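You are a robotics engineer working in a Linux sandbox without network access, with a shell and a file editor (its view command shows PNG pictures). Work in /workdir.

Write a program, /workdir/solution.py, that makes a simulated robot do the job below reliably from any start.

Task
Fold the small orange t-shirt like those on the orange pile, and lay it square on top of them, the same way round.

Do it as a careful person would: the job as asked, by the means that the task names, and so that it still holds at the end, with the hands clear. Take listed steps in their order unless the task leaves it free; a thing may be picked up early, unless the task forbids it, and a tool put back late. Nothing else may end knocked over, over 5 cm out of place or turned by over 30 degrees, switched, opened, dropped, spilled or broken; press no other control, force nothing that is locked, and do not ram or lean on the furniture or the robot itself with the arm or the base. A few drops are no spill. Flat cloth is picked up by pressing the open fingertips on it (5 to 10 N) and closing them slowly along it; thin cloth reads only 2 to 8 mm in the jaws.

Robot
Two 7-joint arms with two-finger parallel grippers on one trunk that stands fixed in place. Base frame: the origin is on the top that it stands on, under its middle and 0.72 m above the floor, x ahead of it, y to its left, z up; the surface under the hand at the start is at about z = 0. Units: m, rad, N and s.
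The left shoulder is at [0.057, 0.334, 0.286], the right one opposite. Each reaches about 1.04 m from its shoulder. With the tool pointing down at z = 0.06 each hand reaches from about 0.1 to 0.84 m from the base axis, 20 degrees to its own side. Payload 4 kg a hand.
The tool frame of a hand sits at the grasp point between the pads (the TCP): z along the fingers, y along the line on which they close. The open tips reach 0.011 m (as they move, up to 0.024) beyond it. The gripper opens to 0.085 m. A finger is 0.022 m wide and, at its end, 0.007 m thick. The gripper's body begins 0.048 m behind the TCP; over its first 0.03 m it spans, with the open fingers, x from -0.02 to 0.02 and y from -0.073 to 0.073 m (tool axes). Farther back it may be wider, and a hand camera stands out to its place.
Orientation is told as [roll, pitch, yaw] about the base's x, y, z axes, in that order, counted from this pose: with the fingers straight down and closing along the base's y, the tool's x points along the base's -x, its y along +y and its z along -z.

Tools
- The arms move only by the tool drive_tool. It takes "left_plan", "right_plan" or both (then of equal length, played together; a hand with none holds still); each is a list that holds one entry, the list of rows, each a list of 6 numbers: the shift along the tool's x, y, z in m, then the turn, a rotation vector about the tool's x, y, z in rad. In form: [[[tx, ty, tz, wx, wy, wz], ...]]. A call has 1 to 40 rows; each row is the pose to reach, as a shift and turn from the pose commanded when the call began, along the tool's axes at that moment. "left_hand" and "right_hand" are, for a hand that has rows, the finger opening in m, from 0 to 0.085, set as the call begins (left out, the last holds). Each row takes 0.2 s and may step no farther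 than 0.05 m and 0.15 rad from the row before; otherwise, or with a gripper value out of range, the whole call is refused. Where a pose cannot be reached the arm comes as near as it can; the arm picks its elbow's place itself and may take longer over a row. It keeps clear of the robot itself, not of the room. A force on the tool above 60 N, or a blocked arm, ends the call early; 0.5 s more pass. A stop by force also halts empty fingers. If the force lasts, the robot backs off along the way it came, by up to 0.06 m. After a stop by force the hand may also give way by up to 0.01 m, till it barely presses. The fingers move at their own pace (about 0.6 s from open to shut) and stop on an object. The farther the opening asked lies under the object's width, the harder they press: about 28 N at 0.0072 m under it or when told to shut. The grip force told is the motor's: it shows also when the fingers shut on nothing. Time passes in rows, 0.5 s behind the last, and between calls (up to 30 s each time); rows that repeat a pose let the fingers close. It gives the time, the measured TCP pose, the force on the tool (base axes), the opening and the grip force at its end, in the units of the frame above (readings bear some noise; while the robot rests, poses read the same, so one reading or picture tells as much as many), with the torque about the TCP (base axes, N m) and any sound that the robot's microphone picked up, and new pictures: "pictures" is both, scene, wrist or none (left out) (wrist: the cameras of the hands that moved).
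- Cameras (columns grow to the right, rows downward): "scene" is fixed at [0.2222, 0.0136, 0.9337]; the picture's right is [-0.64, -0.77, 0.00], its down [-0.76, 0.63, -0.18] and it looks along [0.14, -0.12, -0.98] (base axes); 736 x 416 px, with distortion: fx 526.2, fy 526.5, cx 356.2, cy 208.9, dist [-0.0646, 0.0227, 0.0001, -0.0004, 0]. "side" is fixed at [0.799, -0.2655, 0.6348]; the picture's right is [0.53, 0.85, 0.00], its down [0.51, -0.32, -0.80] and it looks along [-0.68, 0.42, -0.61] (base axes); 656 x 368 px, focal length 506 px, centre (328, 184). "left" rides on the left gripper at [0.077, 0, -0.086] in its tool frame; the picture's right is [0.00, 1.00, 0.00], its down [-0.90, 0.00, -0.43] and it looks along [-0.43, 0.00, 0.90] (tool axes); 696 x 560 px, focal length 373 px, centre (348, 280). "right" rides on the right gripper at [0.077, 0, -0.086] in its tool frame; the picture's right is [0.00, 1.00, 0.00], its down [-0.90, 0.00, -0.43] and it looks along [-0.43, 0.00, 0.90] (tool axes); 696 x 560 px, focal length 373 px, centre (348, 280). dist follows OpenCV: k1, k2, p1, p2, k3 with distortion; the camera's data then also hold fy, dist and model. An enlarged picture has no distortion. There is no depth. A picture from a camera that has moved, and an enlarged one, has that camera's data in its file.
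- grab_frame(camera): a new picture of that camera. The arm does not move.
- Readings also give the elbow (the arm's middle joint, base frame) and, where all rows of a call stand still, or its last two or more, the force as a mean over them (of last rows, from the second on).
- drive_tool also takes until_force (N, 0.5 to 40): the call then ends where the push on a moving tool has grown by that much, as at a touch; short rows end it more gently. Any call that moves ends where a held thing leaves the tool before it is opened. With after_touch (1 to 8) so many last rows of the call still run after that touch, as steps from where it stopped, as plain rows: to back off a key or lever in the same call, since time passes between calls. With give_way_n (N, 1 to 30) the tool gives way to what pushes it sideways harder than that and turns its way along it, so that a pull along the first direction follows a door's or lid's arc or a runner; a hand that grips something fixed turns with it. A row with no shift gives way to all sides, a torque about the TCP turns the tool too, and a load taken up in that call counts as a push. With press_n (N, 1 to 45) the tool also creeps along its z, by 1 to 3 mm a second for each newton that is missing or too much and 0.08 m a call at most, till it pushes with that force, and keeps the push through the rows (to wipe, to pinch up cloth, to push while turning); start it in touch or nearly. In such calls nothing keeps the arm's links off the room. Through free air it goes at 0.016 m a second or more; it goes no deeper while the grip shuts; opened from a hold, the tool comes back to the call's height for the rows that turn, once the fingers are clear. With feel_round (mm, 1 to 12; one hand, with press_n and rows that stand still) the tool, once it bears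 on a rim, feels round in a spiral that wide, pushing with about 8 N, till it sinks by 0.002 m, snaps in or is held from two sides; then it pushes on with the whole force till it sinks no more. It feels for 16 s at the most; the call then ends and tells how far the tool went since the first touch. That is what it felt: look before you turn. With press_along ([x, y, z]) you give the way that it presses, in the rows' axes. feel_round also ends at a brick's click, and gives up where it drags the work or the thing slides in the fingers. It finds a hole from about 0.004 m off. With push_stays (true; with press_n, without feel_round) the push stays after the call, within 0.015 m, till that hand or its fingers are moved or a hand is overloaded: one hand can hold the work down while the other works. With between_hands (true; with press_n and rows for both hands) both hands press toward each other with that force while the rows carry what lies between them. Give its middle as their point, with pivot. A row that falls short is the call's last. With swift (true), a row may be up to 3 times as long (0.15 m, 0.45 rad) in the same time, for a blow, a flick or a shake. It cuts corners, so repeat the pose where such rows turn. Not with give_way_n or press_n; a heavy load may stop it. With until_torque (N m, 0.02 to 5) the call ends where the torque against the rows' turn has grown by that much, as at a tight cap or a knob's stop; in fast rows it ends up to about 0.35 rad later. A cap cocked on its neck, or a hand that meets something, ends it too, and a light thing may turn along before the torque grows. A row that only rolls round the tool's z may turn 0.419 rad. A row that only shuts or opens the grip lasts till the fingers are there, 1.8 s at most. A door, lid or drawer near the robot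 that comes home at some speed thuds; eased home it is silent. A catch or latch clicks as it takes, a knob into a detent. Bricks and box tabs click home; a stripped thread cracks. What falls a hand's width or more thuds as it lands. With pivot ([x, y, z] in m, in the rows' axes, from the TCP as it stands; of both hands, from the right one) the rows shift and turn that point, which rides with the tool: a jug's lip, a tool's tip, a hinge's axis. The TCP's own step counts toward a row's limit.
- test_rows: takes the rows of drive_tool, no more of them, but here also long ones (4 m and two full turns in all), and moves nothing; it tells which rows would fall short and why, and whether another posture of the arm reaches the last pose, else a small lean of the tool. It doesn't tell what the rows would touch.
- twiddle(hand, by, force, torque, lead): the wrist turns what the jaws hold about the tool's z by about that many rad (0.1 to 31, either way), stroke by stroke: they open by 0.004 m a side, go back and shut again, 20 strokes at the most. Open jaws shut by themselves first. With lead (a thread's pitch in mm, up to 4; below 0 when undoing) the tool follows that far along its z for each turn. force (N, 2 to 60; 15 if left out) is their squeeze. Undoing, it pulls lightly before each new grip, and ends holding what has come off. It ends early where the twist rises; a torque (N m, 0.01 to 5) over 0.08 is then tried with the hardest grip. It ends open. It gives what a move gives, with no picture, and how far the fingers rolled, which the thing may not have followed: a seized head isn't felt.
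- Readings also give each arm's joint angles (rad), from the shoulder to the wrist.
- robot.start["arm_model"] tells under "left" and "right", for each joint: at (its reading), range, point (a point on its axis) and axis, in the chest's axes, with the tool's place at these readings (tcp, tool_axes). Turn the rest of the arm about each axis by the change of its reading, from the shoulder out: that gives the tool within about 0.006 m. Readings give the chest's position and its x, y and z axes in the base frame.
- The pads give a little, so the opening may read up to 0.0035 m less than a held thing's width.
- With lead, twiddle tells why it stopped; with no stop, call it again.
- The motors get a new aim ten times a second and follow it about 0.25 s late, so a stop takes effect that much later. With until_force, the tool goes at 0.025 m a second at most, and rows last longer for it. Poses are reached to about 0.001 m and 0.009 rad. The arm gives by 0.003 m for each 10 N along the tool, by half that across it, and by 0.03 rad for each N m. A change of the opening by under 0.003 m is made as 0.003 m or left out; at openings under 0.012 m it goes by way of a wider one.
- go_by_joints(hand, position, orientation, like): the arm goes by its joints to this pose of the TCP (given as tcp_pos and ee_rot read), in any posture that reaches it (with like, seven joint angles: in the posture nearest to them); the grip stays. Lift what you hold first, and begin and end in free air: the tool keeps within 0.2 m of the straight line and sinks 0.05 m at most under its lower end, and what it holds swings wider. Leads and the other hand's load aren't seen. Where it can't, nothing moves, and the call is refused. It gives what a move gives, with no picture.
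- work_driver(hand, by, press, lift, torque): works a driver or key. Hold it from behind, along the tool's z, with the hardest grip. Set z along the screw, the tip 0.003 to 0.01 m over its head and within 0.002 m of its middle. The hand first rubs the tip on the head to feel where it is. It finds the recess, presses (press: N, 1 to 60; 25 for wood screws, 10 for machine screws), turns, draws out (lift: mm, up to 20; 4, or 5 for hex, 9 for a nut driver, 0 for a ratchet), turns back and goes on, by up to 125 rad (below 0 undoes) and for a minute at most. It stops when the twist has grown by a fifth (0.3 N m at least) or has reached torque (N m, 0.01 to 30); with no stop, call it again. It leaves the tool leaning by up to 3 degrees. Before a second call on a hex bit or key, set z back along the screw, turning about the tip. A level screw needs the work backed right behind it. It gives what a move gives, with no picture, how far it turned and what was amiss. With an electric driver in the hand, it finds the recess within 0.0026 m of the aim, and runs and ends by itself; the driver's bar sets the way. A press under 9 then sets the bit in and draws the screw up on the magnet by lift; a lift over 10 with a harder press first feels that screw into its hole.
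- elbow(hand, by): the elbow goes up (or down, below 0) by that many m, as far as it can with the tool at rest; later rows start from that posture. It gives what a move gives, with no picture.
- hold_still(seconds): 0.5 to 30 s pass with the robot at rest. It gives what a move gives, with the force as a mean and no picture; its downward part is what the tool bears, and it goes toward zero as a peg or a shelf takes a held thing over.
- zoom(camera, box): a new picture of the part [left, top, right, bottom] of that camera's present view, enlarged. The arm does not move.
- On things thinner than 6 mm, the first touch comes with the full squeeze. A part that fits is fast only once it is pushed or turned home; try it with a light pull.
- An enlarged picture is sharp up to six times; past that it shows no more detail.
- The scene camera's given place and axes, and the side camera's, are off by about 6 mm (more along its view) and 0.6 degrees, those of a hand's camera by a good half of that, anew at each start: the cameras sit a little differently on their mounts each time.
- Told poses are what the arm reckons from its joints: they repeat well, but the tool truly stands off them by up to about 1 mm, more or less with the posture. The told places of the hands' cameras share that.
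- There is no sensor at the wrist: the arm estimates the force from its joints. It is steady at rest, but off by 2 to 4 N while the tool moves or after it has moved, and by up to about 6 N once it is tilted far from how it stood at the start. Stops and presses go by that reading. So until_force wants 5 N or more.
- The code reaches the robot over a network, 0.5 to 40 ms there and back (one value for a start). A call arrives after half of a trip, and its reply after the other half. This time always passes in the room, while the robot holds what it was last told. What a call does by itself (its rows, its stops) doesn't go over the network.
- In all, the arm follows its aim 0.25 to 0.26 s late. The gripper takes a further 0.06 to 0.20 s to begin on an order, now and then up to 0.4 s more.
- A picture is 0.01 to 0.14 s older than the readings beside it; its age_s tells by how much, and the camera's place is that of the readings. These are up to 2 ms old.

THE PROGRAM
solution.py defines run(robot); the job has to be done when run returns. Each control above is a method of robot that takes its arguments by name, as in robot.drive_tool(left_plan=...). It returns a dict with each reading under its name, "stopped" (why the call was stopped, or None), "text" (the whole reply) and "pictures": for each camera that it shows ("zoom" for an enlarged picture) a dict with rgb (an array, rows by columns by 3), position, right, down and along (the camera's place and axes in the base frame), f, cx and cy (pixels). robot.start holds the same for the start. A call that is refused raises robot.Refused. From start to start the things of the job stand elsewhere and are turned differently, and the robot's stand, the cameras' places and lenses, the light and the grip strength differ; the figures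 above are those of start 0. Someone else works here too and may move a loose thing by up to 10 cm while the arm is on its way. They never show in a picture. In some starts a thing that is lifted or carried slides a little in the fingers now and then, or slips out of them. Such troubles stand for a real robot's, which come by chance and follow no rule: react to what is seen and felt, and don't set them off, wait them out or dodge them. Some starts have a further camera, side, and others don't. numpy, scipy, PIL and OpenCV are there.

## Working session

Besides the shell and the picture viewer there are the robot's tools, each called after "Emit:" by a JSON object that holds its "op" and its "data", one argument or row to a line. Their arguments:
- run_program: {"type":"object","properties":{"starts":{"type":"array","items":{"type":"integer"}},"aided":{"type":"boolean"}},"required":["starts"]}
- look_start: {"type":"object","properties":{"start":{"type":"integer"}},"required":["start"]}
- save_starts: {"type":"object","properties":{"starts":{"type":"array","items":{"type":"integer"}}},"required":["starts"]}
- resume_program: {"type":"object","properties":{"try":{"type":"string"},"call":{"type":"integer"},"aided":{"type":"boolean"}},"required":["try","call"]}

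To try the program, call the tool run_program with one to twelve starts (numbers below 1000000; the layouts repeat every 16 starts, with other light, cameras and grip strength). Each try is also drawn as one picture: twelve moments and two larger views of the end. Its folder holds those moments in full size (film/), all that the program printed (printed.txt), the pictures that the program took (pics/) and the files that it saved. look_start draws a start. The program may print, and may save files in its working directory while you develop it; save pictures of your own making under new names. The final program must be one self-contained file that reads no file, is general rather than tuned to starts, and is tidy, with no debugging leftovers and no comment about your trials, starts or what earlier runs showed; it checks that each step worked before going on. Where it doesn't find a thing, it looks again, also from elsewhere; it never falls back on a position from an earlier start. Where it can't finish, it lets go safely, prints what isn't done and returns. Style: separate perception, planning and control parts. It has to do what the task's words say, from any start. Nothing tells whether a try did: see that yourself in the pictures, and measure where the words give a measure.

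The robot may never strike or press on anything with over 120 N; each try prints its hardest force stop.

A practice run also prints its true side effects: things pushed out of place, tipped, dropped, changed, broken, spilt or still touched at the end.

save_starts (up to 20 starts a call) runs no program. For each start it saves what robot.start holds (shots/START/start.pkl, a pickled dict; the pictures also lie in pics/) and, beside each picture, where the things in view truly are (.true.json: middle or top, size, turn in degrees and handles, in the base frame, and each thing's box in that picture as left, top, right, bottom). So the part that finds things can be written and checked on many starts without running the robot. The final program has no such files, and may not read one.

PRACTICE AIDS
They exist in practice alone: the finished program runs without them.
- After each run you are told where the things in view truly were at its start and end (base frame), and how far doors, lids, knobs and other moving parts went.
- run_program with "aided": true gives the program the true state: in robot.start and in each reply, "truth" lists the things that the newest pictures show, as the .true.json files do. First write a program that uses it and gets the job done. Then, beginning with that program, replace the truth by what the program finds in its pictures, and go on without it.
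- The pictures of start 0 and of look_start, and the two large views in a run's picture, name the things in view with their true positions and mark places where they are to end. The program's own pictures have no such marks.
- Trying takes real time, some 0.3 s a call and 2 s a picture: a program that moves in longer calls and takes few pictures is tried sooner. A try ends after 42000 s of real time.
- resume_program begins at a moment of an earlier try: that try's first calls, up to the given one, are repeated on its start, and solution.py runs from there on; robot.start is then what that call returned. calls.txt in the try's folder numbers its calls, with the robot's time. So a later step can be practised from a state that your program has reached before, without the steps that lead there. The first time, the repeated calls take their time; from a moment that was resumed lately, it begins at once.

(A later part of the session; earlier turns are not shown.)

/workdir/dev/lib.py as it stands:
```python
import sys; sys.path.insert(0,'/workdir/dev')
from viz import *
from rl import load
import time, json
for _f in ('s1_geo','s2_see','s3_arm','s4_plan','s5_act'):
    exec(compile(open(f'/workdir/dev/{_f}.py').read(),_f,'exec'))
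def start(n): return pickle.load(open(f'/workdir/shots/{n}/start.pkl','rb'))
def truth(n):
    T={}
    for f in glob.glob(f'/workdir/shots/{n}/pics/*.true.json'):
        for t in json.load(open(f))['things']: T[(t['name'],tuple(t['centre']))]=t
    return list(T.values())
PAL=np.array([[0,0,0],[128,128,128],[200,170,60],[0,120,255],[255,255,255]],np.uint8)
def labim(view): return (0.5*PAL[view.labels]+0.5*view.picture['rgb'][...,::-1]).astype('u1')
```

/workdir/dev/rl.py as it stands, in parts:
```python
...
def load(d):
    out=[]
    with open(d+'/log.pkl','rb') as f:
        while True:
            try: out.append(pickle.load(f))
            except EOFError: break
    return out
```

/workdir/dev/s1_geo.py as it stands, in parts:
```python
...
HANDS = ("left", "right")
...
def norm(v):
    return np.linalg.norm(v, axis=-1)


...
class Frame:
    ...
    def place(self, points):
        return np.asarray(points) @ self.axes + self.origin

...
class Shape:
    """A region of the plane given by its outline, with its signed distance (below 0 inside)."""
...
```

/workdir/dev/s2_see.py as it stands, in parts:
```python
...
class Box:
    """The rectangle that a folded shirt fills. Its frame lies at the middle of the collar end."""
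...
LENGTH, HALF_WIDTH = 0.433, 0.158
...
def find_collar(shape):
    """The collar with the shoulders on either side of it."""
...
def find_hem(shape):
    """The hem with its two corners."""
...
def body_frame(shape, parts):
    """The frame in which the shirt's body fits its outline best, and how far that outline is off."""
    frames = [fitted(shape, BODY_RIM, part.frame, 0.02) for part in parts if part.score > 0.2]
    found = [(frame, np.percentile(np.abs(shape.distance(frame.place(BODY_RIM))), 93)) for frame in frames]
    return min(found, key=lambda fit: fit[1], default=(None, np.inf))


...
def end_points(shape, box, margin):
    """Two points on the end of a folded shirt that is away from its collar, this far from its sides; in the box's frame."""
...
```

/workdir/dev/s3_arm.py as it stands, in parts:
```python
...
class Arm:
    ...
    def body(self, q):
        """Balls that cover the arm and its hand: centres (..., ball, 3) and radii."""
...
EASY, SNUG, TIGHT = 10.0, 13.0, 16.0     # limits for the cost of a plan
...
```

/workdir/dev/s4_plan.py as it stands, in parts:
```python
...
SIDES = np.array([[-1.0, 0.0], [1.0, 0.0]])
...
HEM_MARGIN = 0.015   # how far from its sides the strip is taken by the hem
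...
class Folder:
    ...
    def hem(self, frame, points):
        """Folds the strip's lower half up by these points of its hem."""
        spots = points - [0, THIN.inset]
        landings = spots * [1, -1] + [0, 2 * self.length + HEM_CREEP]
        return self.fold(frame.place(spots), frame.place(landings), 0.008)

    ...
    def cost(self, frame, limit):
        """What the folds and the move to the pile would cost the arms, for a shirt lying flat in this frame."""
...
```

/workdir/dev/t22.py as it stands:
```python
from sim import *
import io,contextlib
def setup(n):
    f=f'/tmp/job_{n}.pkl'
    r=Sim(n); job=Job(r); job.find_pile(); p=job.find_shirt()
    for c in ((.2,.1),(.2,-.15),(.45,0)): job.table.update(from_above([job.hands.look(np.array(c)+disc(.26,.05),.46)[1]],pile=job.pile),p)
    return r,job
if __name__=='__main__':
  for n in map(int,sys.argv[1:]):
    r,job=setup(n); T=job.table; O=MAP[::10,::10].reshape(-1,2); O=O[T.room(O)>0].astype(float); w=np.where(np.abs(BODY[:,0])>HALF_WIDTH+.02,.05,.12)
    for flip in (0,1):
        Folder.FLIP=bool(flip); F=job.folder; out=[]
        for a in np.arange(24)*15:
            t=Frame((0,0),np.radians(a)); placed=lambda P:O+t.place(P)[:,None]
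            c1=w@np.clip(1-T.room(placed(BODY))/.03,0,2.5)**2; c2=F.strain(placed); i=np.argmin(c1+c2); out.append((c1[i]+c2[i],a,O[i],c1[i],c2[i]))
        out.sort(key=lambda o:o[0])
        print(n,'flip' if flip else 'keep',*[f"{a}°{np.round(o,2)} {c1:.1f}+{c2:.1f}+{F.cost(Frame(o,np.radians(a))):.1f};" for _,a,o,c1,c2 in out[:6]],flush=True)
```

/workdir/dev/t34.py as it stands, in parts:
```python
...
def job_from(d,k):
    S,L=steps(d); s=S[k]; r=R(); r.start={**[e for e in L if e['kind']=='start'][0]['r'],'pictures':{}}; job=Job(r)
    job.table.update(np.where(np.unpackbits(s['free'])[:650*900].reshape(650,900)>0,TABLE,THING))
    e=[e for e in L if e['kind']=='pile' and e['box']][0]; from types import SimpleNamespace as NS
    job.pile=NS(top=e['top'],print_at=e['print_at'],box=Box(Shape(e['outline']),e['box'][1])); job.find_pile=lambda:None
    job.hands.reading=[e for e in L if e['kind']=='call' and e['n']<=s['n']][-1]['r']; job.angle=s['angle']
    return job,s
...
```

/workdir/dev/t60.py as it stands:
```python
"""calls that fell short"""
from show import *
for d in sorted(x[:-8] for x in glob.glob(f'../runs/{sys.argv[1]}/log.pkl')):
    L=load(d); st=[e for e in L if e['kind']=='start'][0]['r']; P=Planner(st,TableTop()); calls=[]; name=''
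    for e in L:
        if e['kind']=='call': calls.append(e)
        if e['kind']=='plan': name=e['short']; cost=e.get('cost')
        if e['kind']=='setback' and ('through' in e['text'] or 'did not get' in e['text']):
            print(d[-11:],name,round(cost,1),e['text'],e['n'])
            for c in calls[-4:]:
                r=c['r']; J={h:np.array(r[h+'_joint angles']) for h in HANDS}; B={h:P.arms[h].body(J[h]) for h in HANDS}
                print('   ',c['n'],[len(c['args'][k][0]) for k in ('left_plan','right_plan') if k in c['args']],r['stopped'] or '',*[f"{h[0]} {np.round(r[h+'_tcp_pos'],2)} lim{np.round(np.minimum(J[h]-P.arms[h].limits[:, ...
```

```bash
cd /workdir/dev; export OMP_NUM_THREADS=1 OPENBLAS_NUM_THREADS=1; cat sq.py show.py tl.py; python t60.py '019*' 2>&1 | cut -c1-220 | tail -40
```

```text
"""sq.py batch n:a-b ...: tiles of these steps"""
from show import *
ims=[]
for a in sys.argv[2:]:
    n,r=a.split(':'); lo,hi=map(int,r.split('-')); S,L=steps(f'../runs/{sys.argv[1]}_start{n}')
    for k in range(lo,min(hi+1,len(S))):
        s=S[k]; sh=Shape(s['outline']); c,h=find_collar(sh),find_hem(sh); f,m=body_frame(sh,(c,h))
        im=tile(s,f"{n}.{k} {s.get('short','').replace('fold ','').replace('the ','').replace('lay it ','')[:8]}{' !' if 'setback' in s else ''}",res=.0024)
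        cv2.putText(im,f"c{c.score:.2f} h{h.score:.2f} m{min(m,1)*1000:.0f} A{sh.area*1000:.0f}{' P' if s['print_at'] is not None else ''}",(3,im.shape[0]-5),0,.45,(0,0,0),3); cv2.putText(im,f"c{c.score:.2f} h{h.score:.2f} m{min(m,1)*1000:.0f} A{sh.area*1000:.0f}{' P' if s['print_at'] is not None else ''}",(3,im.shape[0]-5),0,.45,(255,255,255),1); ims.append(im)
grid(ims,6,'/workdir/m.png')
"""show.py out dirs...: one row a run, one tile a step (outline on a rectified picture, with the plan)"""
from lib import *
def unpic(p): return {**p,'rgb':cv2.imdecode(p['jpg'],1)[...,::-1]}
def steps(d):
    L=load(d); out=[]; pics=[]
    for e in L:
        if e['kind']=='call':
            for c,p in e['pics'].items():
                if c in HANDS: pics.append(p)
            if out and 'name' in out[-1]: out[-1].setdefault('calls',[]).append(e)
        if e['kind']=='seen': out.append({**e,'pics':pics[-3:]})
        if e['kind']=='plan': out[-1].update(e)
        if e['kind']=='setback' and out: out[-1]['setback']=e['text']
    return out,L
def tile(s,label,res=0.0028,size=(0.64,0.64),plan=True):
    o=s['outline']; c=(o.min(0)+o.max(0))/2
    best=min(s['pics'][::-1],key=lambda p:-np.mean([(u>0)&(u<696)&(v>0)&(v<560) for u,v in [proj(p,at_height(o,0))]])-0.3*(p is s['pics'][-1])*0+0.02*(s['pics'][::-1].index(p) if False else [id(q) for q in s['pics'][::-1]].index(id(p))))
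    im=top(unpic(best),s.get('truth') if plan else None,c,size,res,label=label); H,W=im.shape[:2]
    px=lambda p:np.stack([W/2-(np.asarray(p)[...,1]-c[1])/res,H/2-(np.asarray(p)[...,0]-c[0])/res],-1).astype('i4')
    if plan:
        cv2.polylines(im,[px(o)],True,(255,255,0),1)
        for h,rt in s.get('routes',{}).items():
            col=(0,255,0) if h=='left' else (255,0,255); cv2.polylines(im,[px(rt[:,:2])],False,col,1); cv2.circle(im,tuple(px(rt[0,:2]).tolist()),4,col,-1)
    return im
if __name__=='__main__':
    rows=[]
    for d in sys.argv[1:]:
        S,L=steps(d); n=d.split('start')[-1][-6:]
        rows.append([tile(s,f"{n}.{k} {s.get('short',s.get('name','')).replace('fold ','').replace('the ','').replace('lay it ','')[:8]}{' !' if 'setback' in s else ''}") for k,s in enumerate(S)])
    C=min(8,max(map(len,rows))); ims=[]
    for r in rows: ims+=r+[r[0]*0]*(-len(r)%C)
    grid(ims,C,'/workdir/m.png')
"""tl.py dir from to: timeline of calls"""
from show import *
d=sys.argv[1]; a,b=int(sys.argv[2]),int(sys.argv[3]); n=0
for e in load(d):
    if e['kind']=='call': n=e['n']
    if not a<=n<=b: continue
    if e['kind']=='call':
        r=e['r']; print(n,e['name'][:5],e['args'].get('hand') or [len(e['args'][k][0]) for k in ('left_plan','right_plan') if k in e['args']],round(r['time_s']),r['stopped'] or '',*[f"{h[0]} {np.round(r[h+'_tcp_pos'],3)} w{r[h+'_width']*1000:.0f}" for h in HANDS],*e['pics'])
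    elif e['kind']=='refused': x=e['args']; print('  REFUSED',x.get('hand'),np.round(x.get('position',0),2),e['text'][:200])
    elif e['kind']=='setback': print('  SETBACK',e['text'])
    elif e['kind']=='plan': print('  PLAN',e['short'],round(e.get('cost',0),1))
    elif e['kind']=='pile': print('  PILE',round(e['top'],3),e['box'] and np.round(e['box'][2:],3))
9_start1119 fold the hem up 14.6 the fingers did not get down to the cloth 155
    152 []  l [-0.08  0.18  0.17] lim0.16q4 fix66 r [0.25 0.3  0.17] lim0.58q6 fix90 gap84 []
    153 [5, 5]  l [0.03 0.25 0.17] lim0.13q4 fix15 r [0.18 0.32 0.17] lim0.47q6 fix22 gap71 []
    154 [6, 6]  l [0.03 0.24 0.03] lim0.01q4 fix20 r [0.18 0.32 0.03] lim0.76q4 fix21 gap123 []
    155 [6, 6]  l [0.03 0.24 0.17] lim0.15q4 fix21 r [0.18 0.32 0.17] lim0.48q6 fix21 gap71 []
9_start1125 lay it on the pile 8.1 the arms did not get through 238
    235 [25, 25]  l [ 0.28 -0.48  0.17] lim0.77q4 fix160 r [ 0.22 -0.38  0.2 ] lim0.07q4 fix8 gap4 []
    236 [23, 23]  l [ 0.3  -0.47  0.18] lim0.74q4 fix173 r [ 0.22 -0.38  0.2 ] lim0.07q4 fix8 gap18 []
    237 [22, 22]  l [ 0.3  -0.17  0.05] lim1.1q4 fix181 r [ 0.19 -0.09  0.05] lim0.24q4 fix17 gap38 []
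    238 [5, 5]  l [ 0.3  -0.17  0.18] lim0.89q6 fix181 r [ 0.19 -0.09  0.17] lim0.39q4 fix105 gap42 []
```

```bash
cd /workdir/dev; export OMP_NUM_THREADS=1 OPENBLAS_NUM_THREADS=1; cat > t72.py <<'EOF'
"""t72.py glob: all setbacks with call numbers"""
from show import *
import glob
for d in sorted(glob.glob('../runs/'+sys.argv[1])):
    L=load(d); last=None
    for e in L:
        if e['kind']=='plan': last=e
        if e['kind']=='setback': print(d[-4:],e['n'],last and last['short'],last and round(last.get('cost',0),1),e['text'])
EOF
python t72.py '019*'
```

```text
1104 17 tip 0.3 the cloth slipped from the fingers
1106 175 lay it on the pile 1.1 the pinch caught too little cloth
1108 36 ends 9.3 the right arm found no way
1108 45 ends 11.2 the right arm found no way
1110 33 ends 14.8 the left arm found no way
1110 44 ends 16.4 the left arm found no way
1110 55 ends 17.2 the left arm found no way
1110 66 ends 19.3 the left arm found no way
1112 46 ends 6.3 the pinch caught too little cloth
1116 34 ends 7.0 the left arm found no way
1116 44 ends 9.0 the left arm found no way
1119 155 fold the hem up 14.6 the fingers did not get down to the cloth
1125 91 collar 20.8 the left arm was stopped on its way
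1125 238 lay it on the pile 8.1 the arms did not get through
```

```bash
cd /workdir/dev; export OMP_NUM_THREADS=1 OPENBLAS_NUM_THREADS=1; python sq.py 019 1105:5-8 1110:9-12 1109:7-10 1109:15-18
```

```text
(no output)
```

View /workdir/m.png

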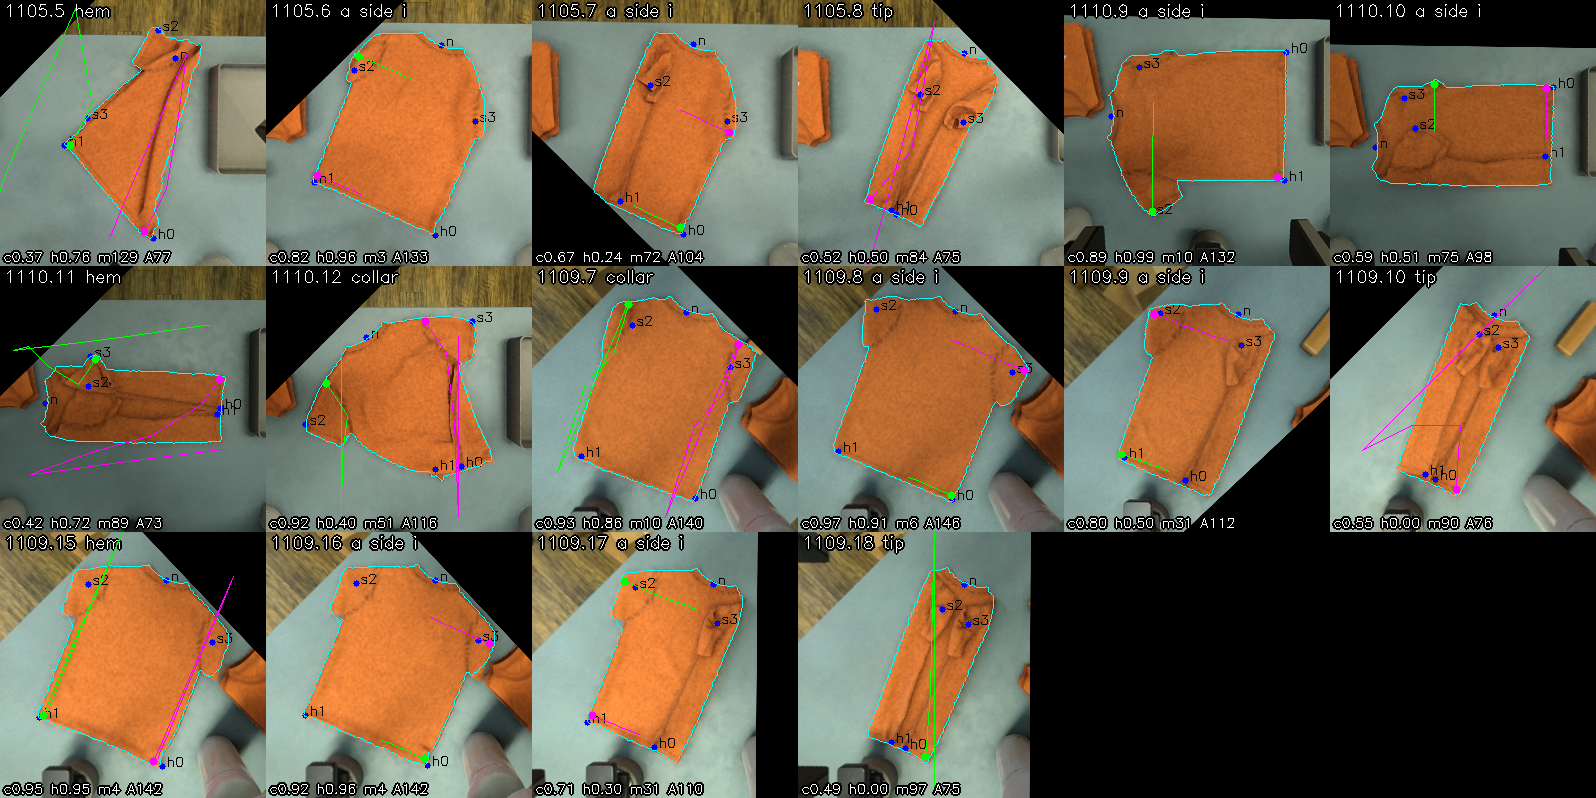

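```bash
cd /workdir/dev; export OMP_NUM_THREADS=1 OPENBLAS_NUM_THREADS=1; cat t64.py; grep -n "def why" -A22 t23.py; (python t64.py ../runs/019_start1105 8; python t64.py ../runs/019_start1109 10 18) 2>&1 | cut -c1-240 | head -50
```

```text
"""t64.py dir step: next_fold in detail"""
from t49 import *
d=sys.argv[1]; k=int(sys.argv[2])
job,s=job_from(d,k); sh=Shape(s['outline']); b=Box(sh,job.angle); print(b.width,b.length,b.filled,b.sticks_out,job.pile.box.width, s['print_at'], b.frame.origin, np.degrees(b.frame.angle))
job.folded=[1,-1]; best=job.planner.best
def spy(c,j,l):
    p=best(c,j,l); print('  plan',p and round(p.cost,1),len(c))
    if not p: [why(job.planner,x.routes,j) for x in sorted(c,key=lambda x:x.cost)[:2]]
    return p
job.planner.best=spy
st=job.next_fold(NS(shape=sh,print_at=None,whole=True)); print(st and st.name)
job.planner.best=best
for dy in (0,.02,.04,.06,.1):
    F=Frame(b.frame.place([0,dy]),b.frame.angle); f=job.folder
    p=f.hem(F,end_points(sh,b,HEM_MARGIN)); t=f.transfer(F,f.length,SIDES*(f.width/2-PACKET_MARGIN)+[0,f.length]); print(dy,p and round(p.cost,1),t and round(t.cost,1))
10:def why(P,routes,joints):
11-    st=[P.leaning(dict(zip(routes,ways)),k==0) for k,ways in enumerate(zip(*routes.values()))]
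12-    st=P.rising(st[0])[::-1]+st+P.rising(st[-1]); routes={h:[s[h] for s in st] for h in routes}; rows=in_rows({h:r[:1]+r for h,r in routes.items()}); ch=[]
13-    for h in routes:
14-        o=P.options(h,rows[h],joints[h],30); ch.append(o); txt=[]
15-        for flip in (0,np.pi):
16-            fl=[w.but(yaw=w.yaw+flip) for w in rows[h]]; q=P.arms[h].postures(fl[0])
17-            if len(q):
18-                tr,c=P.arms[h].follow(q,fl); e=P.posture_cost(h,tr)[0]; i=np.argmin(c+e); lim=P.arms[h].limits; room=np.minimum(tr[i]-lim[:,0],lim[:,1]-tr[i]); k,j=np.unravel_index(np.argmin(room),room.shape)
19-                txt.append(f"{c[i]:.1f}+{e[i]:.1f}+{P.clutter(fl):.1f} q{j+1}:{room.min():.2f}@{k}/{len(fl)}")
20-        print('   ',h,len(o),txt)
21-    if all(ch) and len(ch)==2:
22-        c,g=min(((a[0]+b[0]+crowding(least_gap(*a[3],*b[3]).min()),least_gap(*a[3],*b[3])) for a,b in itertools.product(*ch)),key=lambda x:x[0]); print('    pair %.1f gap %.3f@%d'%(c,g.min(),2*g.argmin()),'lean',[np.round([norm(w.lean) for w in r],1).tolist()[2::3] for r in routes.values()])
23-if __name__=='__main__':
24-    for n,a,o in ((0,0,(.26,-.26)),(0,180,(.28,.24)),(9,0,(.22,-.26)),(2,90,(.52,.1))):
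25-        r,job=real(n); F=job.folder; f=Frame(o,np.radians(a)); pk=Frame(f.place([0,2*F.length]),f.angle+np.pi)
26-        pl=[F.side(f,np.array([SLEEVE,SIDE_HEM])*s,F.crease) for s in (1,MIRROR)]+[F.chest(f,ACROSS+[0,.024])]
27-        print(n,a,[p and round(p.cost,1) for p in pl])
28-        best=job.planner.best; job.planner.best=lambda c,j:[why(job.planner,x.routes,j) for x in c] and None
29-        F.transfer(pk,F.length,ACROSS+[0,F.length-.008])
30-    ims=[]
31-    for n in (15,9,2,5):
32-        r,job=real(n); im=np.repeat((job.table.to_rim>0)[...,None]*np.uint8(160),3,2); px=lambda p:((np.asarray(p)[...,:2]-MAP_CORNER)/CELL)[...,::-1].astype('i4')
0.17300000000000015 0.4330000000000004 1.0 0.025984935801761602 0.18000000000000016 None [ 0.58593197 -0.09536463] 67.00121937054085
None
0 8.0 1.0
0.02 7.7 1.0
0.04 None 1.0
0.06 None 1.0
0.1 None 1.0
0.17700000000000016 0.4410000000000004 1.0 0.005679393719502934 0.18300000000000016 None [ 0.49062782 -0.22503239] 67.4628302202792
  plan None 2
    left 11 ['0.0+4.7+0.0 q7:0.32@0/38', '0.0+5.5+0.0 q6:0.50@3/38']
    right 12 ['0.0+6.2+0.0 q4:0.42@10/38', '0.4+6.2+0.0 q7:0.12@3/38']
    pair 42.1 gap -0.019@24 lean [[0.4, 0.3, 0.3, 0.4], [0.4, 0.2, 0.0, 0.1]]
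    right 12 ['0.5+7.7+0.0 q4:0.10@11/37', '1.5+0.4+0.0 q7:0.03@0/37']
    left 12 ['0.5+21.3+0.0 q4:0.10@6/37', '0.6+21.0+0.0 q4:0.09@6/37']
    pair 24.0 gap 0.047@4 lean [[0.2, 0.1, 0.1, 0.1], [0.2, 0.1, 0.1, 0.1]]
fold the hem up
0 None 6.6
0.02 None 7.5
0.04 None 6.7
0.06 None 9.8
0.1 None 7.9
```

```bash
cd /workdir/dev; export OMP_NUM_THREADS=1 OPENBLAS_NUM_THREADS=1; python t64.py ../runs/019_start1109 18 2>&1 | cut -c1-240 | head -20; cat > t73.py <<'EOF'
"""hem feasibility around the logged strip"""
from t49 import *
d=sys.argv[1]
for k in map(int,sys.argv[2:]):
    job,s=job_from(d,k-2); sh=Shape(s['outline']); f,m=body_frame(sh,(find_collar(sh),find_hem(sh))); F=job.folder
    p=F.hem(f,SIDES*(F.creases[1]-HEM_MARGIN)+[0,LENGTH]); print('flat',f.origin.round(3),np.degrees(f.angle).round(1),'hem',p and round(p.cost,1),f.place(SIDES*(F.creases[1]-HEM_MARGIN)+[0,LENGTH]).round(3).tolist(),'total',F.cost(f,SNUG+1))
    job,s=job_from(d,k); sh=Shape(s['outline']); b=Box(sh,job.angle); F=job.folder
    for m in (0.02,0.015,0.01,0.005):
        e=end_points(sh,b,m); p=F.hem(b.frame,e); print(k,m,e.round(3).tolist(),b.frame.place(e).round(3).tolist(),p and round(p.cost,1))
EOF
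python t73.py ../runs/019_start1109 10 18
```

```text
0.17400000000000015 0.4410000000000004 1.0 0.007509408895299219 0.18300000000000016 None [ 0.48245269 -0.21823515] 67.68811123739569
  plan None 2
    left 10 ['0.0+5.4+0.0 q7:0.30@0/40', '0.0+5.3+0.0 q6:0.44@4/40']
    right 10 ['0.0+15.6+0.0 q4:0.42@12/40', '0.5+15.7+0.0 q7:0.10@4/40']
    pair 80.6 gap -0.029@26 lean [[0.5, 0.2, 0.3, 0.4], [0.4, 0.2, 0.0, 0.0]]
    right 12 ['0.7+22.1+0.0 q4:0.06@7/38', '1.7+0.6+0.0 q7:0.03@0/38']
    left 12 ['1.0+24.2+0.0 q4:0.02@7/38', '1.0+24.0+0.0 q4:0.02@7/38']
    pair 15.2 gap 0.054@12 lean [[0.1, 0.0, 0.0, 0.0], [0.3, 0.1, 0.1, 0.1]]
fold the hem up
0 None 9.6
0.02 None 9.5
0.04 None 6.6
0.06 None 7.6
0.1 None 8.0
flat [ 0.5   -0.225] 67.7 hem 7.2 [[0.073, -0.124], [0.125, 0.003]] total 19.82946229389038
10 0.02 [[-0.064, 0.445], [0.062, 0.442]] [[0.055, -0.114], [0.106, 0.001]] 8.7
10 0.015 [[-0.069, 0.445], [0.067, 0.442]] [[0.053, -0.119], [0.108, 0.006]] None
10 0.01 [[-0.074, 0.442], [0.072, 0.441]] [[0.054, -0.124], [0.111, 0.01]] 16.6
10 0.005 [[-0.079, 0.44], [0.077, 0.439]] [[0.054, -0.13], [0.114, 0.014]] 9.2
flat [ 0.484 -0.223] 66.6 hem 9.8 [[0.06, -0.114], [0.114, 0.012]] total 24.573793288968506
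18 0.02 [[-0.062, 0.445], [0.061, 0.442]] [[0.047, -0.107], [0.097, 0.006]] 13.4
18 0.015 [[-0.067, 0.446], [0.066, 0.444]] [[0.044, -0.111], [0.097, 0.011]] None
18 0.01 [[-0.072, 0.448], [0.071, 0.443]] [[0.041, -0.115], [0.1, 0.016]] None
18 0.005 [[-0.077, 0.446], [0.076, 0.441]] [[0.041, -0.12], [0.103, 0.019]] None
```

```bash
cd /workdir/dev; export OMP_NUM_THREADS=1 OPENBLAS_NUM_THREADS=1; python tl.py ../runs/019_start1110 22 36 | cut -c1-260; python tl.py ../runs/019_start1125 86 94 | cut -c1-260;  python tl.py ../runs/019_start1125 222 240 | cut -c1-200
```

```text
22 drive [24] 69  l [0.346 0.453 0.304] w85 r [-0.     0.2    0.036] w4 scene right
23 drive [8] 72  l [0.346 0.453 0.304] w85 r [0.001 0.2   0.174] w24
24 go_by right 76  l [0.346 0.453 0.304] w85 r [ 0.351 -0.456  0.304] w24
25 go_by left 83  l [0.196 0.089 0.474] w85 r [ 0.351 -0.456  0.304] w24
26 drive [1] 84  l [0.196 0.089 0.474] w85 r [ 0.351 -0.456  0.304] w24 left
  PLAN ends 14.8
27 go_by left 96  l [0.345 0.454 0.304] w85 r [ 0.351 -0.456  0.304] w24
28 go_by right 100  l [0.346 0.453 0.304] w85 r [-0.011  0.231  0.174] w24
  REFUSED left [ 0.35 -0.05  0.17] it found no way there; nothing moved
  REFUSED left [ 0.35 -0.05  0.17] it found no way there; nothing moved
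29 go_by left 105  l [0.346 0.453 0.303] w85 r [-0.011  0.231  0.174] w24
30 drive [14] 110  l [0.456 0.174 0.232] w85 r [-0.011  0.231  0.174] w24
31 drive [7] 111  l [0.456 0.174 0.232] w85 r [-0.011  0.231  0.174] w24
32 drive [7] 111  l [0.456 0.175 0.232] w85 r [-0.011  0.231  0.174] w24
33 drive [6] 112  l [0.456 0.175 0.232] w85 r [-0.011  0.231  0.174] w24
  SETBACK the left arm found no way
34 go_by right 116  l [0.456 0.175 0.232] w85 r [ 0.35  -0.456  0.304] w24
35 go_by left 119  l [0.18  0.102 0.474] w85 r [ 0.351 -0.456  0.304] w24
36 drive [1] 120  l [0.18  0.102 0.474] w85 r [ 0.351 -0.456  0.304] w24 left
86 drive [17, 17] 314  l [ 0.07  -0.218  0.037] w3 r [ 0.329 -0.326  0.036] w3 scene right left
87 drive [8, 8] 316  l [ 0.071 -0.217  0.131] w24 r [ 0.33  -0.325  0.139] w24
88 drive [3, 3] 318  l [ 0.07  -0.217  0.138] w24 r [ 0.329 -0.325  0.174] w24
89 drive [3, 3] 319  l [ 0.07  -0.217  0.14 ] w24 r [ 0.329 -0.326  0.175] w24
90 drive [3, 3] 320  l [ 0.07  -0.217  0.14 ] w24 r [ 0.329 -0.326  0.175] w24
91 go_by left 322 stopped (left hand): the arm was blocked (arm near the other arm); the commanded pose is now the measured one l [ 0.071 -0.214  0.146] w24 r [ 0.329 -0.326  0.175] w24
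  SETBACK the left arm was stopped on its way
92 go_by left 326  l [ 0.253 -0.094  0.474] w24 r [ 0.329 -0.326  0.175] w24
93 go_by right 328  l [ 0.253 -0.095  0.473] w24 r [ 0.349 -0.456  0.304] w24
94 drive [1] 329  l [ 0.253 -0.095  0.473] w85 r [ 0.349 -0.455  0.304] w24 left
222 drive [1] 795  l [0.353 0.454 0.304] w24 r [ 0.223 -0.422  0.324] w85 right
223 drive [3] 797  l [0.353 0.454 0.304] w24 r [ 0.314 -0.329  0.324] w85
224 drive [1] 797  l [0.353 0.454 0.304] w24 r [ 0.314 -0.329  0.324] w85 right
  PILE 0.033 [0.184 0.223 0.003]
  PLAN lay it on the pile 8.1
225 go_by right 811  l [0.353 0.454 0.304] w24 r [ 0.185 -0.01   0.173] w85
226 go_by left 819  l [ 0.314 -0.244  0.174] w24 r [ 0.185 -0.01   0.173] w85
227 drive [3, 3] 820  l [ 0.304 -0.163  0.174] w40 r [ 0.195 -0.082  0.172] w40 right left
228 drive [6, 6] 822  l [ 0.304 -0.164  0.027] w40 r [ 0.195 -0.081  0.029] w40
229 drive [2, 2] 823  l [ 0.304 -0.166  0.032] w8 r [ 0.194 -0.083  0.032] w8
230 drive [14, 14] 826  l [ 0.386 -0.385  0.317] w7 r [ 0.288 -0.306  0.322] w8 scene right left
231 drive [14, 14] 829  l [ 0.303 -0.464  0.18 ] w7 r [ 0.218 -0.383  0.195] w8 scene right left
232 drive [6, 6] 830  l [ 0.293 -0.473  0.174] w7 r [ 0.218 -0.383  0.195] w8
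233 drive [5, 5] 830  l [ 0.277 -0.487  0.16 ] w7 r [ 0.218 -0.384  0.195] w8
234 drive [25, 25] 831  l [ 0.279 -0.484  0.163] w7 r [ 0.218 -0.384  0.195] w8 scene right left
235 drive [25, 25] 832  l [ 0.282 -0.484  0.166] w7 r [ 0.218 -0.384  0.195] w8 scene right left
236 drive [23, 23] 833  l [ 0.302 -0.466  0.181] w7 r [ 0.218 -0.383  0.195] w8 scene right left
237 drive [22, 22] 838  l [ 0.301 -0.17   0.051] w7 r [ 0.191 -0.09   0.051] w8 scene right left
238 drive [5, 5] 840  l [ 0.301 -0.17   0.176] w24 r [ 0.191 -0.09   0.173] w24
  SETBACK the arms did not get through
239 go_by left 843  l [0.353 0.454 0.304] w24 r [ 0.192 -0.09   0.173] w24
240 go_by right 846  l [0.354 0.454 0.304] w24 r [ 0.349 -0.456  0.305] w24
```

```bash
cd /workdir/dev; export OMP_NUM_THREADS=1 OPENBLAS_NUM_THREADS=1; cat t60.py; cat > t74.py <<'EOF'
from t49 import *
d=sys.argv[1]; k=int(sys.argv[2]); job,s=job_from(d,k); P=job.planner
np.set_printoptions(linewidth=200,precision=3,suppress=True)
for h,r in s['routes'].items(): print(h); print(r)
for e in s['calls']:
    r=e['r']; q={h:np.array(r[h+'_joint angles']) for h in HANDS}; B={h:P.arms[h].body(q[h]) for h in HANDS}
    out=[]
    for h in HANDS:
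        c,ra=B[h]; g=norm(c[2:,None]-P.fixed[0])-ra[2:,None]-P.fixed[1]; i,j=np.unravel_index(g.argmin(),g.shape); out.append(f"{h[0]} fix {g.min()*1000:.0f} ball{i+2}-{P.fixed[0][j].round(2)}")
    g=norm(B['left'][0][:,None]-B['right'][0])-B['left'][1][:,None]-B['right'][1]; i,j=np.unravel_index(g.argmin(),g.shape)
    print(e['n'],*out,f'gap {g.min()*1000:.0f} L{i} R{j}','qR',q['right'].round(2),'rot',np.round(r['right_ee_rot'],2))
print(P.arms['right'].limits.T)
EOF
python t74.py ../runs/019_start1125 16 2>&1 | tail -52
```

```text
"""calls that fell short"""
from show import *
for d in sorted(x[:-8] for x in glob.glob(f'../runs/{sys.argv[1]}/log.pkl')):
    L=load(d); st=[e for e in L if e['kind']=='start'][0]['r']; P=Planner(st,TableTop()); calls=[]; name=''
    for e in L:
        if e['kind']=='call': calls.append(e)
        if e['kind']=='plan': name=e['short']; cost=e.get('cost')
        if e['kind']=='setback' and ('through' in e['text'] or 'did not get' in e['text']):
            print(d[-11:],name,round(cost,1),e['text'],e['n'])
            for c in calls[-4:]:
                r=c['r']; J={h:np.array(r[h+'_joint angles']) for h in HANDS}; B={h:P.arms[h].body(J[h]) for h in HANDS}
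                print('   ',c['n'],[len(c['args'][k][0]) for k in ('left_plan','right_plan') if k in c['args']],r['stopped'] or '',*[f"{h[0]} {np.round(r[h+'_tcp_pos'],2)} lim{np.round(np.minimum(J[h]-P.arms[h].limits[:,0],P.arms[h].limits[:,1]-J[h]).min(),2)}q{np.minimum(J[h]-P.arms[h].limits[:,0],P.arms[h].limits[:,1]-J[h]).argmin()+1} fix{1000*least_gap(B[h][0][2:],B[h][1][2:],*P.fixed):.0f}" for h in HANDS],'gap%.0f'%(1000*least_gap(*B['left'],*B['right'])),[k for k in r if 'short' in k or 'note' in k])
left
[[ 0.126 -0.148  0.     2.973  0.     0.   ]
 [ 0.151 -0.151  0.182  2.973  0.     0.   ]
 [ 0.196 -0.157  0.52   2.973  0.12  -0.3  ]
 [ 0.341 -0.151  0.56   2.506  0.3   -0.42 ]
 [ 0.485 -0.146  0.56   2.038  0.48  -0.48 ]
 [ 0.63  -0.14   0.56   1.571  0.72  -0.48 ]
 [ 0.63  -0.14   0.532  1.571  0.6   -0.54 ]
 [ 0.527 -0.14   0.482  1.571  0.42  -0.36 ]
 [ 0.41  -0.14   0.417  1.571  0.12  -0.18 ]
 [ 0.253 -0.14   0.327  1.571  0.     0.   ]
 [ 0.072 -0.14   0.167  1.571  0.     0.   ]
 [-0.001 -0.14   0.057  1.571  0.     0.   ]
 [-0.02  -0.14   0.012  1.571  0.     0.   ]]
243 l fix 80 ball11-[ 0.06 -0.34  0.21] r fix 208 ball12-[ 0.06 -0.34  0.27] gap 92 L7 R1 qR [ 0.14  0.02  0.57  1.85 -0.01  1.27  1.73] rot [-0.   -0.   -1.85]
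244 l fix 79 ball11-[ 0.06 -0.34  0.21] r fix 208 ball12-[ 0.06 -0.34  0.27] gap 91 L7 R1 qR [ 0.14  0.02  0.57  1.85 -0.01  1.27  1.73] rot [-0.   -0.   -1.85]
245 l fix 73 ball12-[0.04 0.   0.08] r fix 208 ball12-[ 0.06 -0.34  0.27] gap 103 L7 R0 qR [ 0.14  0.02  0.57  1.85 -0.01  1.27  1.73] rot [-0.   -0.   -1.85]
246 l fix 74 ball12-[0.04 0.   0.08] r fix 208 ball12-[ 0.06 -0.34  0.27] gap 104 L7 R0 qR [ 0.14  0.02  0.57  1.85 -0.01  1.27  1.73] rot [-0.   -0.   -1.85]
247 l fix 241 ball2-[0.06 0.33 0.27] r fix 208 ball12-[ 0.06 -0.34  0.27] gap 271 L14 R7 qR [ 0.14  0.02  0.57  1.85 -0.01  1.27  1.73] rot [-0.   -0.   -1.85]
248 l fix 48 ball6-[-0.09  0.    0.37] r fix 208 ball12-[ 0.06 -0.34  0.27] gap 117 L7 R0 qR [ 0.14  0.02  0.57  1.85 -0.01  1.27  1.73] rot [-0.   -0.   -1.85]
249 l fix 52 ball14-[ 0.06 -0.34  0.27] r fix 208 ball12-[ 0.06 -0.34  0.27] gap 77 L16 R0 qR [ 0.14  0.02  0.57  1.85 -0.01  1.27  1.73] rot [-0.   -0.   -1.85]
250 l fix 218 ball11-[0.06 0.33 0.27] r fix 208 ball12-[ 0.06 -0.34  0.27] gap 555 L3 R3 qR [ 0.14  0.02  0.57  1.85 -0.01  1.27  1.73] rot [-0.   -0.   -1.85]
251 l fix 242 ball2-[0.06 0.33 0.27] r fix 208 ball12-[ 0.06 -0.34  0.27] gap 149 L15 R4 qR [ 0.14  0.02  0.57  1.85 -0.01  1.27  1.73] rot [-0.   -0.   -1.85]
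252 l fix 242 ball2-[0.06 0.33 0.27] r fix 208 ball12-[ 0.06 -0.34  0.27] gap 150 L15 R4 qR [ 0.14  0.02  0.57  1.85 -0.01  1.27  1.73] rot [-0.   -0.   -1.85]
[[-3.054 -2.199 -3.054  0.035 -3.054 -2.042 -3.054]
 [ 3.054  2.199  3.054  2.531  3.054  2.042  3.054]]
```

```bash
cd /workdir/dev; export OMP_NUM_THREADS=1 OPENBLAS_NUM_THREADS=1; python t74.py ../runs/019_start1125 15 2>&1 | tail -42 | cut -c1-200
```

```text
 [ 0.294 -0.309  0.271 -0.808  0.24  -0.06 ]
 [ 0.279 -0.322  0.208 -0.808  0.24  -0.06 ]
 [ 0.255 -0.344  0.194 -0.808  0.18  -0.18 ]
 [ 0.227 -0.371  0.176 -0.808  0.12   0.24 ]
 [ 0.188 -0.406  0.152 -0.808  0.12   0.36 ]
 [ 0.146 -0.446  0.107 -0.808  0.24   0.42 ]
 [ 0.128 -0.462  0.077 -0.808  0.3    0.42 ]
 [ 0.123 -0.467  0.065 -0.808  0.3    0.42 ]]
left
[[ 0.302 -0.165  0.     2.495 -0.059 -0.081]
 [ 0.289 -0.185  0.072  2.495 -0.18   0.   ]
 [ 0.264 -0.22   0.206  2.495 -0.06   0.   ]
 [ 0.323 -0.311  0.299  2.414 -0.12  -0.36 ]
 [ 0.382 -0.401  0.299  2.334 -0.18  -0.72 ]
 [ 0.382 -0.401  0.271  2.334 -0.24  -0.72 ]
 [ 0.367 -0.415  0.208  2.334 -0.24  -0.66 ]
 [ 0.344 -0.437  0.194  2.334 -0.24  -0.66 ]
 [ 0.315 -0.463  0.176  2.334 -0.3   -0.72 ]
 [ 0.277 -0.499  0.152  2.334 -0.3   -0.78 ]
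 [ 0.234 -0.538  0.107  2.334 -0.24  -0.78 ]
 [ 0.216 -0.555  0.077  2.334 -0.18  -0.78 ]
 [ 0.211 -0.56   0.065  2.334 -0.18  -0.78 ]]
225 l fix 180 ball14-[0.06 0.33 0.27] r fix 89 ball16-[-0.07  0.    0.27] gap 302 L0 R15 qR [ 1.24  0.21 -0.19  2.16  0.41  0.72  0.77] rot [ 0.2  -0.15 -0.66]
226 l fix 161 ball11-[ 0.06 -0.34  0.21] r fix 90 ball16-[-0.07  0.    0.27] gap 38 L4 R7 qR [ 1.23  0.21 -0.19  2.16  0.41  0.72  0.77] rot [ 0.2  -0.15 -0.66]
227 l fix 186 ball11-[ 0.06 -0.34  0.21] r fix 98 ball14-[0.04 0.   0.08] gap 39 L5 R6 qR [ 1.26  0.31 -0.15  2.07  0.37  1.06  0.86] rot [-0.1  -0.36 -0.63]
228 l fix 184 ball11-[ 0.06 -0.34  0.09] r fix 3 ball14-[0.04 0.   0.08] gap 30 L4 R5 qR [ 1.34  0.66 -0.05  2.2   0.55  0.62  0.61] rot [-0.11 -0.36 -0.63]
229 l fix 182 ball11-[ 0.06 -0.34  0.09] r fix 3 ball14-[0.04 0.   0.08] gap 28 L4 R5 qR [ 1.34  0.66 -0.05  2.2   0.54  0.63  0.62] rot [-0.11 -0.36 -0.63]
230 l fix 237 ball2-[0.06 0.33 0.27] r fix 130 ball14-[ 0.06 -0.34  0.27] gap 33 L10 R11 qR [ 0.72 -0.36  0.22  2.12  0.32  1.24  1.74] rot [ 0.09 -0.25 -0.82]
231 l fix 174 ball11-[ 0.06 -0.34  0.27] r fix 8 ball14-[ 0.06 -0.34  0.27] gap 19 L10 R11 qR [ 0.81 -0.61  1.07  2.46  0.3   0.95  2.35] rot [ 0.27  0.1  -0.8 ]
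232 l fix 169 ball10-[ 0.06 -0.34  0.27] r fix 8 ball14-[ 0.06 -0.34  0.27] gap 11 L10 R11 qR [ 0.81 -0.61  1.07  2.46  0.3   0.95  2.35] rot [ 0.27  0.1  -0.8 ]
233 l fix 156 ball10-[ 0.06 -0.34  0.21] r fix 9 ball14-[ 0.06 -0.34  0.27] gap 2 L10 R11 qR [ 0.81 -0.6   1.06  2.46  0.3   0.95  2.35] rot [ 0.26  0.1  -0.8 ]
234 l fix 157 ball10-[ 0.06 -0.34  0.21] r fix 8 ball14-[ 0.06 -0.34  0.27] gap 3 L10 R11 qR [ 0.81 -0.6   1.06  2.46  0.3   0.95  2.35] rot [ 0.27  0.1  -0.8 ]
235 l fix 160 ball10-[ 0.06 -0.34  0.21] r fix 8 ball14-[ 0.06 -0.34  0.27] gap 4 L10 R11 qR [ 0.81 -0.6   1.06  2.46  0.3   0.95  2.35] rot [ 0.27  0.1  -0.8 ]
236 l fix 173 ball11-[ 0.06 -0.34  0.27] r fix 8 ball14-[ 0.06 -0.34  0.27] gap 18 L10 R11 qR [ 0.81 -0.61  1.07  2.46  0.3   0.95  2.35] rot [ 0.27  0.1  -0.79]
237 l fix 181 ball11-[ 0.06 -0.34  0.09] r fix 17 ball14-[0.04 0.   0.08] gap 38 L4 R5 qR [ 1.22  0.54 -0.13  2.3   0.57  0.54  0.63] rot [-0.05 -0.26 -0.64]
238 l fix 181 ball11-[ 0.06 -0.34  0.21] r fix 105 ball14-[-0.05  0.    0.22] gap 42 L5 R7 qR [ 1.07  0.23 -0.29  2.14  0.34  0.96  0.92] rot [-0.05 -0.26 -0.64]
239 l fix 237 ball12-[0.06 0.33 0.27] r fix 105 ball14-[-0.05  0.    0.22] gap 266 L1 R7 qR [ 1.06  0.23 -0.29  2.14  0.34  0.97  0.92] rot [-0.06 -0.26 -0.64]
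240 l fix 238 ball12-[0.06 0.33 0.27] r fix 208 ball12-[ 0.06 -0.34  0.27] gap 558 L3 R3 qR [ 0.14  0.02  0.57  1.85 -0.01  1.27  1.73] rot [-0.    0.   -1.85]
241 l fix 211 ball4-[-0.15  0.    0.62] r fix 208 ball12-[ 0.06 -0.34  0.27] gap 98 L15 R4 qR [ 0.14  0.02  0.57  1.85 -0.01  1.27  1.73] rot [-0.   -0.   -1.85]
242 l fix 212 ball4-[-0.15  0.    0.62] r fix 208 ball12-[ 0.06 -0.34  0.27] gap 98 L15 R4 qR [ 0.14  0.02  0.57  1.85 -0.01  1.27  1.73] rot [-0.   -0.   -1.85]
[[-3.054 -2.199 -3.054  0.035 -3.054 -2.042 -3.054]
 [ 3.054  2.199  3.054  2.531  3.054  2.042  3.054]]
```

```bash
cd /workdir; grep -l test_rows dev/*.py dev/old/* 2>/dev/null | head; grep -rl "fall short\|would " runs/*/printed.txt runs/*/calls.txt 2>/dev/null | head -5; ls runs | sed 's/_start/ /' | awk '{a[$1]=a[$1]" "$2} END{for(k in a) print k,a[k]}' | sort | cut -c1-150; for d in runs/*start5 runs/*start21 runs/*start37 runs/*start1013; do echo $d; tail -c 300 $d/printed.txt; done
```

```text
dev/e3.py
dev/p_glide.py
003  5
004  0
005  0 13 7
006  0 1 2 3 4
007  0 1 10 11 12 13 14 3 4 6 7 9
008  0
009  0 1 11 12 15 2 3 4 6 7 8 9
010  3
011  4
012  0 1 10 11 12 15 2 3 4 5 6 7
013  0 1 10 11 13 15 2 3 4 5 6 7
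014  32 33 34 36 37 38 40 41 43 44 46 47
017  1000 1001 1002 1003 1004 1007
018  1003 1005 1008 1011 1013 1015 1017 1018 1022 1023 1025 1026
019  1104 1105 1106 1108 1109 1110 1112 1116 1117 1118 1119 1125
runs/003_start5
runs/012_start5
two | tip | tip | collar | tip | ends | collar | collar | hem
runs/013_start5
runs/*start21
runs/014_start37
| ! right arm found no way | S | ! left arm found no way | S | ! left arm found no way | S | ! left arm found no way | S | ! right arm found no way | S | ! left arm found no way | S | ! right arm found no way | S | ! left arm found no way | S | ! left arm found no way | S | ! right arm found no way
runs/018_start1013
V0 | tip | tip | ends | collar | ! hands did not get over the cloth | collar | ! hands did not get over the cloth | tip | ends | collar | hem | S | S | tip | ends | tip | ends | collar | hem | collartail: cannot open 'runs/003_start5/printed.txt' for reading: No such file or directory
tail: cannot open 'runs/*start21/printed.txt' for reading: No such file or directory
```

```bash
cd /workdir; grep -n -B3 -A8 test_rows dev/p_glide.py | cut -c1-200 | head -50; grep -n -B2 -A8 test_rows dev/e3.py | cut -c1-200 | head -30; ls -d runs/01[056]* runs/011*; cat runs/01[56]*/printed.txt | cut -c1-600 | head -30
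```

```text
28-                    tcp, axes = tool_poses([H.at[hand]] + ways)
29-                    call[hand + "_plan"] = [np.hstack([(tcp[1:] - tcp[0]) @ axes[0], Rotation.from_matrix(axes[0].T @ axes[1:]).as_rotvec()]).tolist()]
30-                try:
31:                    r = robot.robot.test_rows(**call)
32-                    print("TEST", [k for k in r], r["text"][:260])
33-                except robot.Refused as e:
34-                    print("TEST refused", str(e)[:150])
35-                n = robot.n
36-                print("played", H.play(rows, patience=8), "of", len(rows["left"]), "in", robot.n - n)
37-                continue
38-            G = {}
39-            for hand in HANDS:
4-    def tr(**k):
5-        try:
6:            r=robot.test_rows(**k); b.last={**b.last,'text':r['text'],'keys':list(r.keys())}; b.note('test')
7-        except robot.Refused as e: print('ref',e)
8-    tr(left_plan=[[[0,0,-0.3,0,0,0],[0,0,-0.3,0,0,1.5]]])
9-    tr(left_plan=[[[0,-0.15,0,0,0,0],[0,-0.3,0,0,0,0]]],right_plan=[[[0,0.15,0,0,0,0],[0,0.3,0,0,0,0]]])
10-    if seed%3==0:
11-        for yl,yr in [(0,0),(np.pi/2,-np.pi/2),(-np.pi/2,np.pi/2),(np.pi,np.pi)]:
12-            for h,s,y in (('left',1,yl),('right',-1,yr)):
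13-                try:
14-                    b.last=robot.go_by_joints(hand=h,position=[0.4,0.2*s,0.15],orientation=[0,0,y]); b.note('joints')
runs/010_start3
runs/011_start4cat: 'runs/01[56]*/printed.txt': No such file or directory
```

```bash
cd /workdir; ls runs | grep -v "^01[2-9]_start\|^00" ; ls -d runs/*15* runs/*16* | head -20; cat dev/p_glide.py | head -30 | cut -c1-220; grep -rh "TEST" runs/*/printed.txt | cut -c1-420 | head -20; grep -h "test_rows" -A1 runs/00[3-6]*/calls.txt | cut -c1-400 | head
```

```text
010_start3
011_start4
runs/009_start15
runs/012_start15
runs/013_start15
runs/018_start1015
runs/019_start1116


def run(robot):
    import time
    robot = _Robot(robot)
    _log("start", r={a: b for a, b in robot.start.items() if a not in ("pictures", "text")})
    job = Job(robot)
    job.table.update(np.full(MAP_SIZE, TABLE))
    H, P = job.hands, job.planner
    key = round(robot.start["left_tcp_pos"][0], 3), round(robot.start["right_tcp_pos"][2], 3)
    case = CASES[min(CASES, key=lambda k: norm(np.array(k) - key))]
    rows, inner = [], H.by_rows
    def spy(hand, way, posture):
        ok = inner(hand, way, posture)
        print("rows", hand[0], way.tip.round(2), ok, "dq %.2f" % np.abs(H.joints[hand] - posture).max())
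        return ok
    H.by_rows = spy
    for goals in case:
        try:
            if "routes" in goals:
                plan = P.best([Candidate(0.0, goals["routes"](P))], H.joints, 30)
                print("plan", round(plan.cost, 1))
                H.hover(plan)
                high = {h: [w.but(z=max(w.tip[2], 0.1)) for w in r] for h, r in plan.carry.items()}
                rows = in_rows({h: [H.at[h]] + r for h, r in high.items()})
                call = {}
                for hand, ways in high.items():
                    tcp, axes = tool_poses([H.at[hand]] + ways)
                    call[hand + "_plan"] = [np.hstack([(tcp[1:] - tcp[0]) @ axes[0], Rotation.from_matrix(axes[0].T @ axes[1:]).as_rotvec()]).tolist()]
                try:
TEST ['stopped', 'text', 'every row is in reach', 'truth', 'pictures'] every row is in reach
TEST ['stopped', 'text', 'every row is in reach', 'truth', 'pictures'] every row is in reach
1 0.1 s test_rows
2 0.1 s test_rows
3 2.9 s drive_tool
--
1 0.1 s test_rows
2 0.1 s test_rows
3 1.6 s drive_tool
--
1 0.1 s test_rows
2 0.1 s test_rows
```

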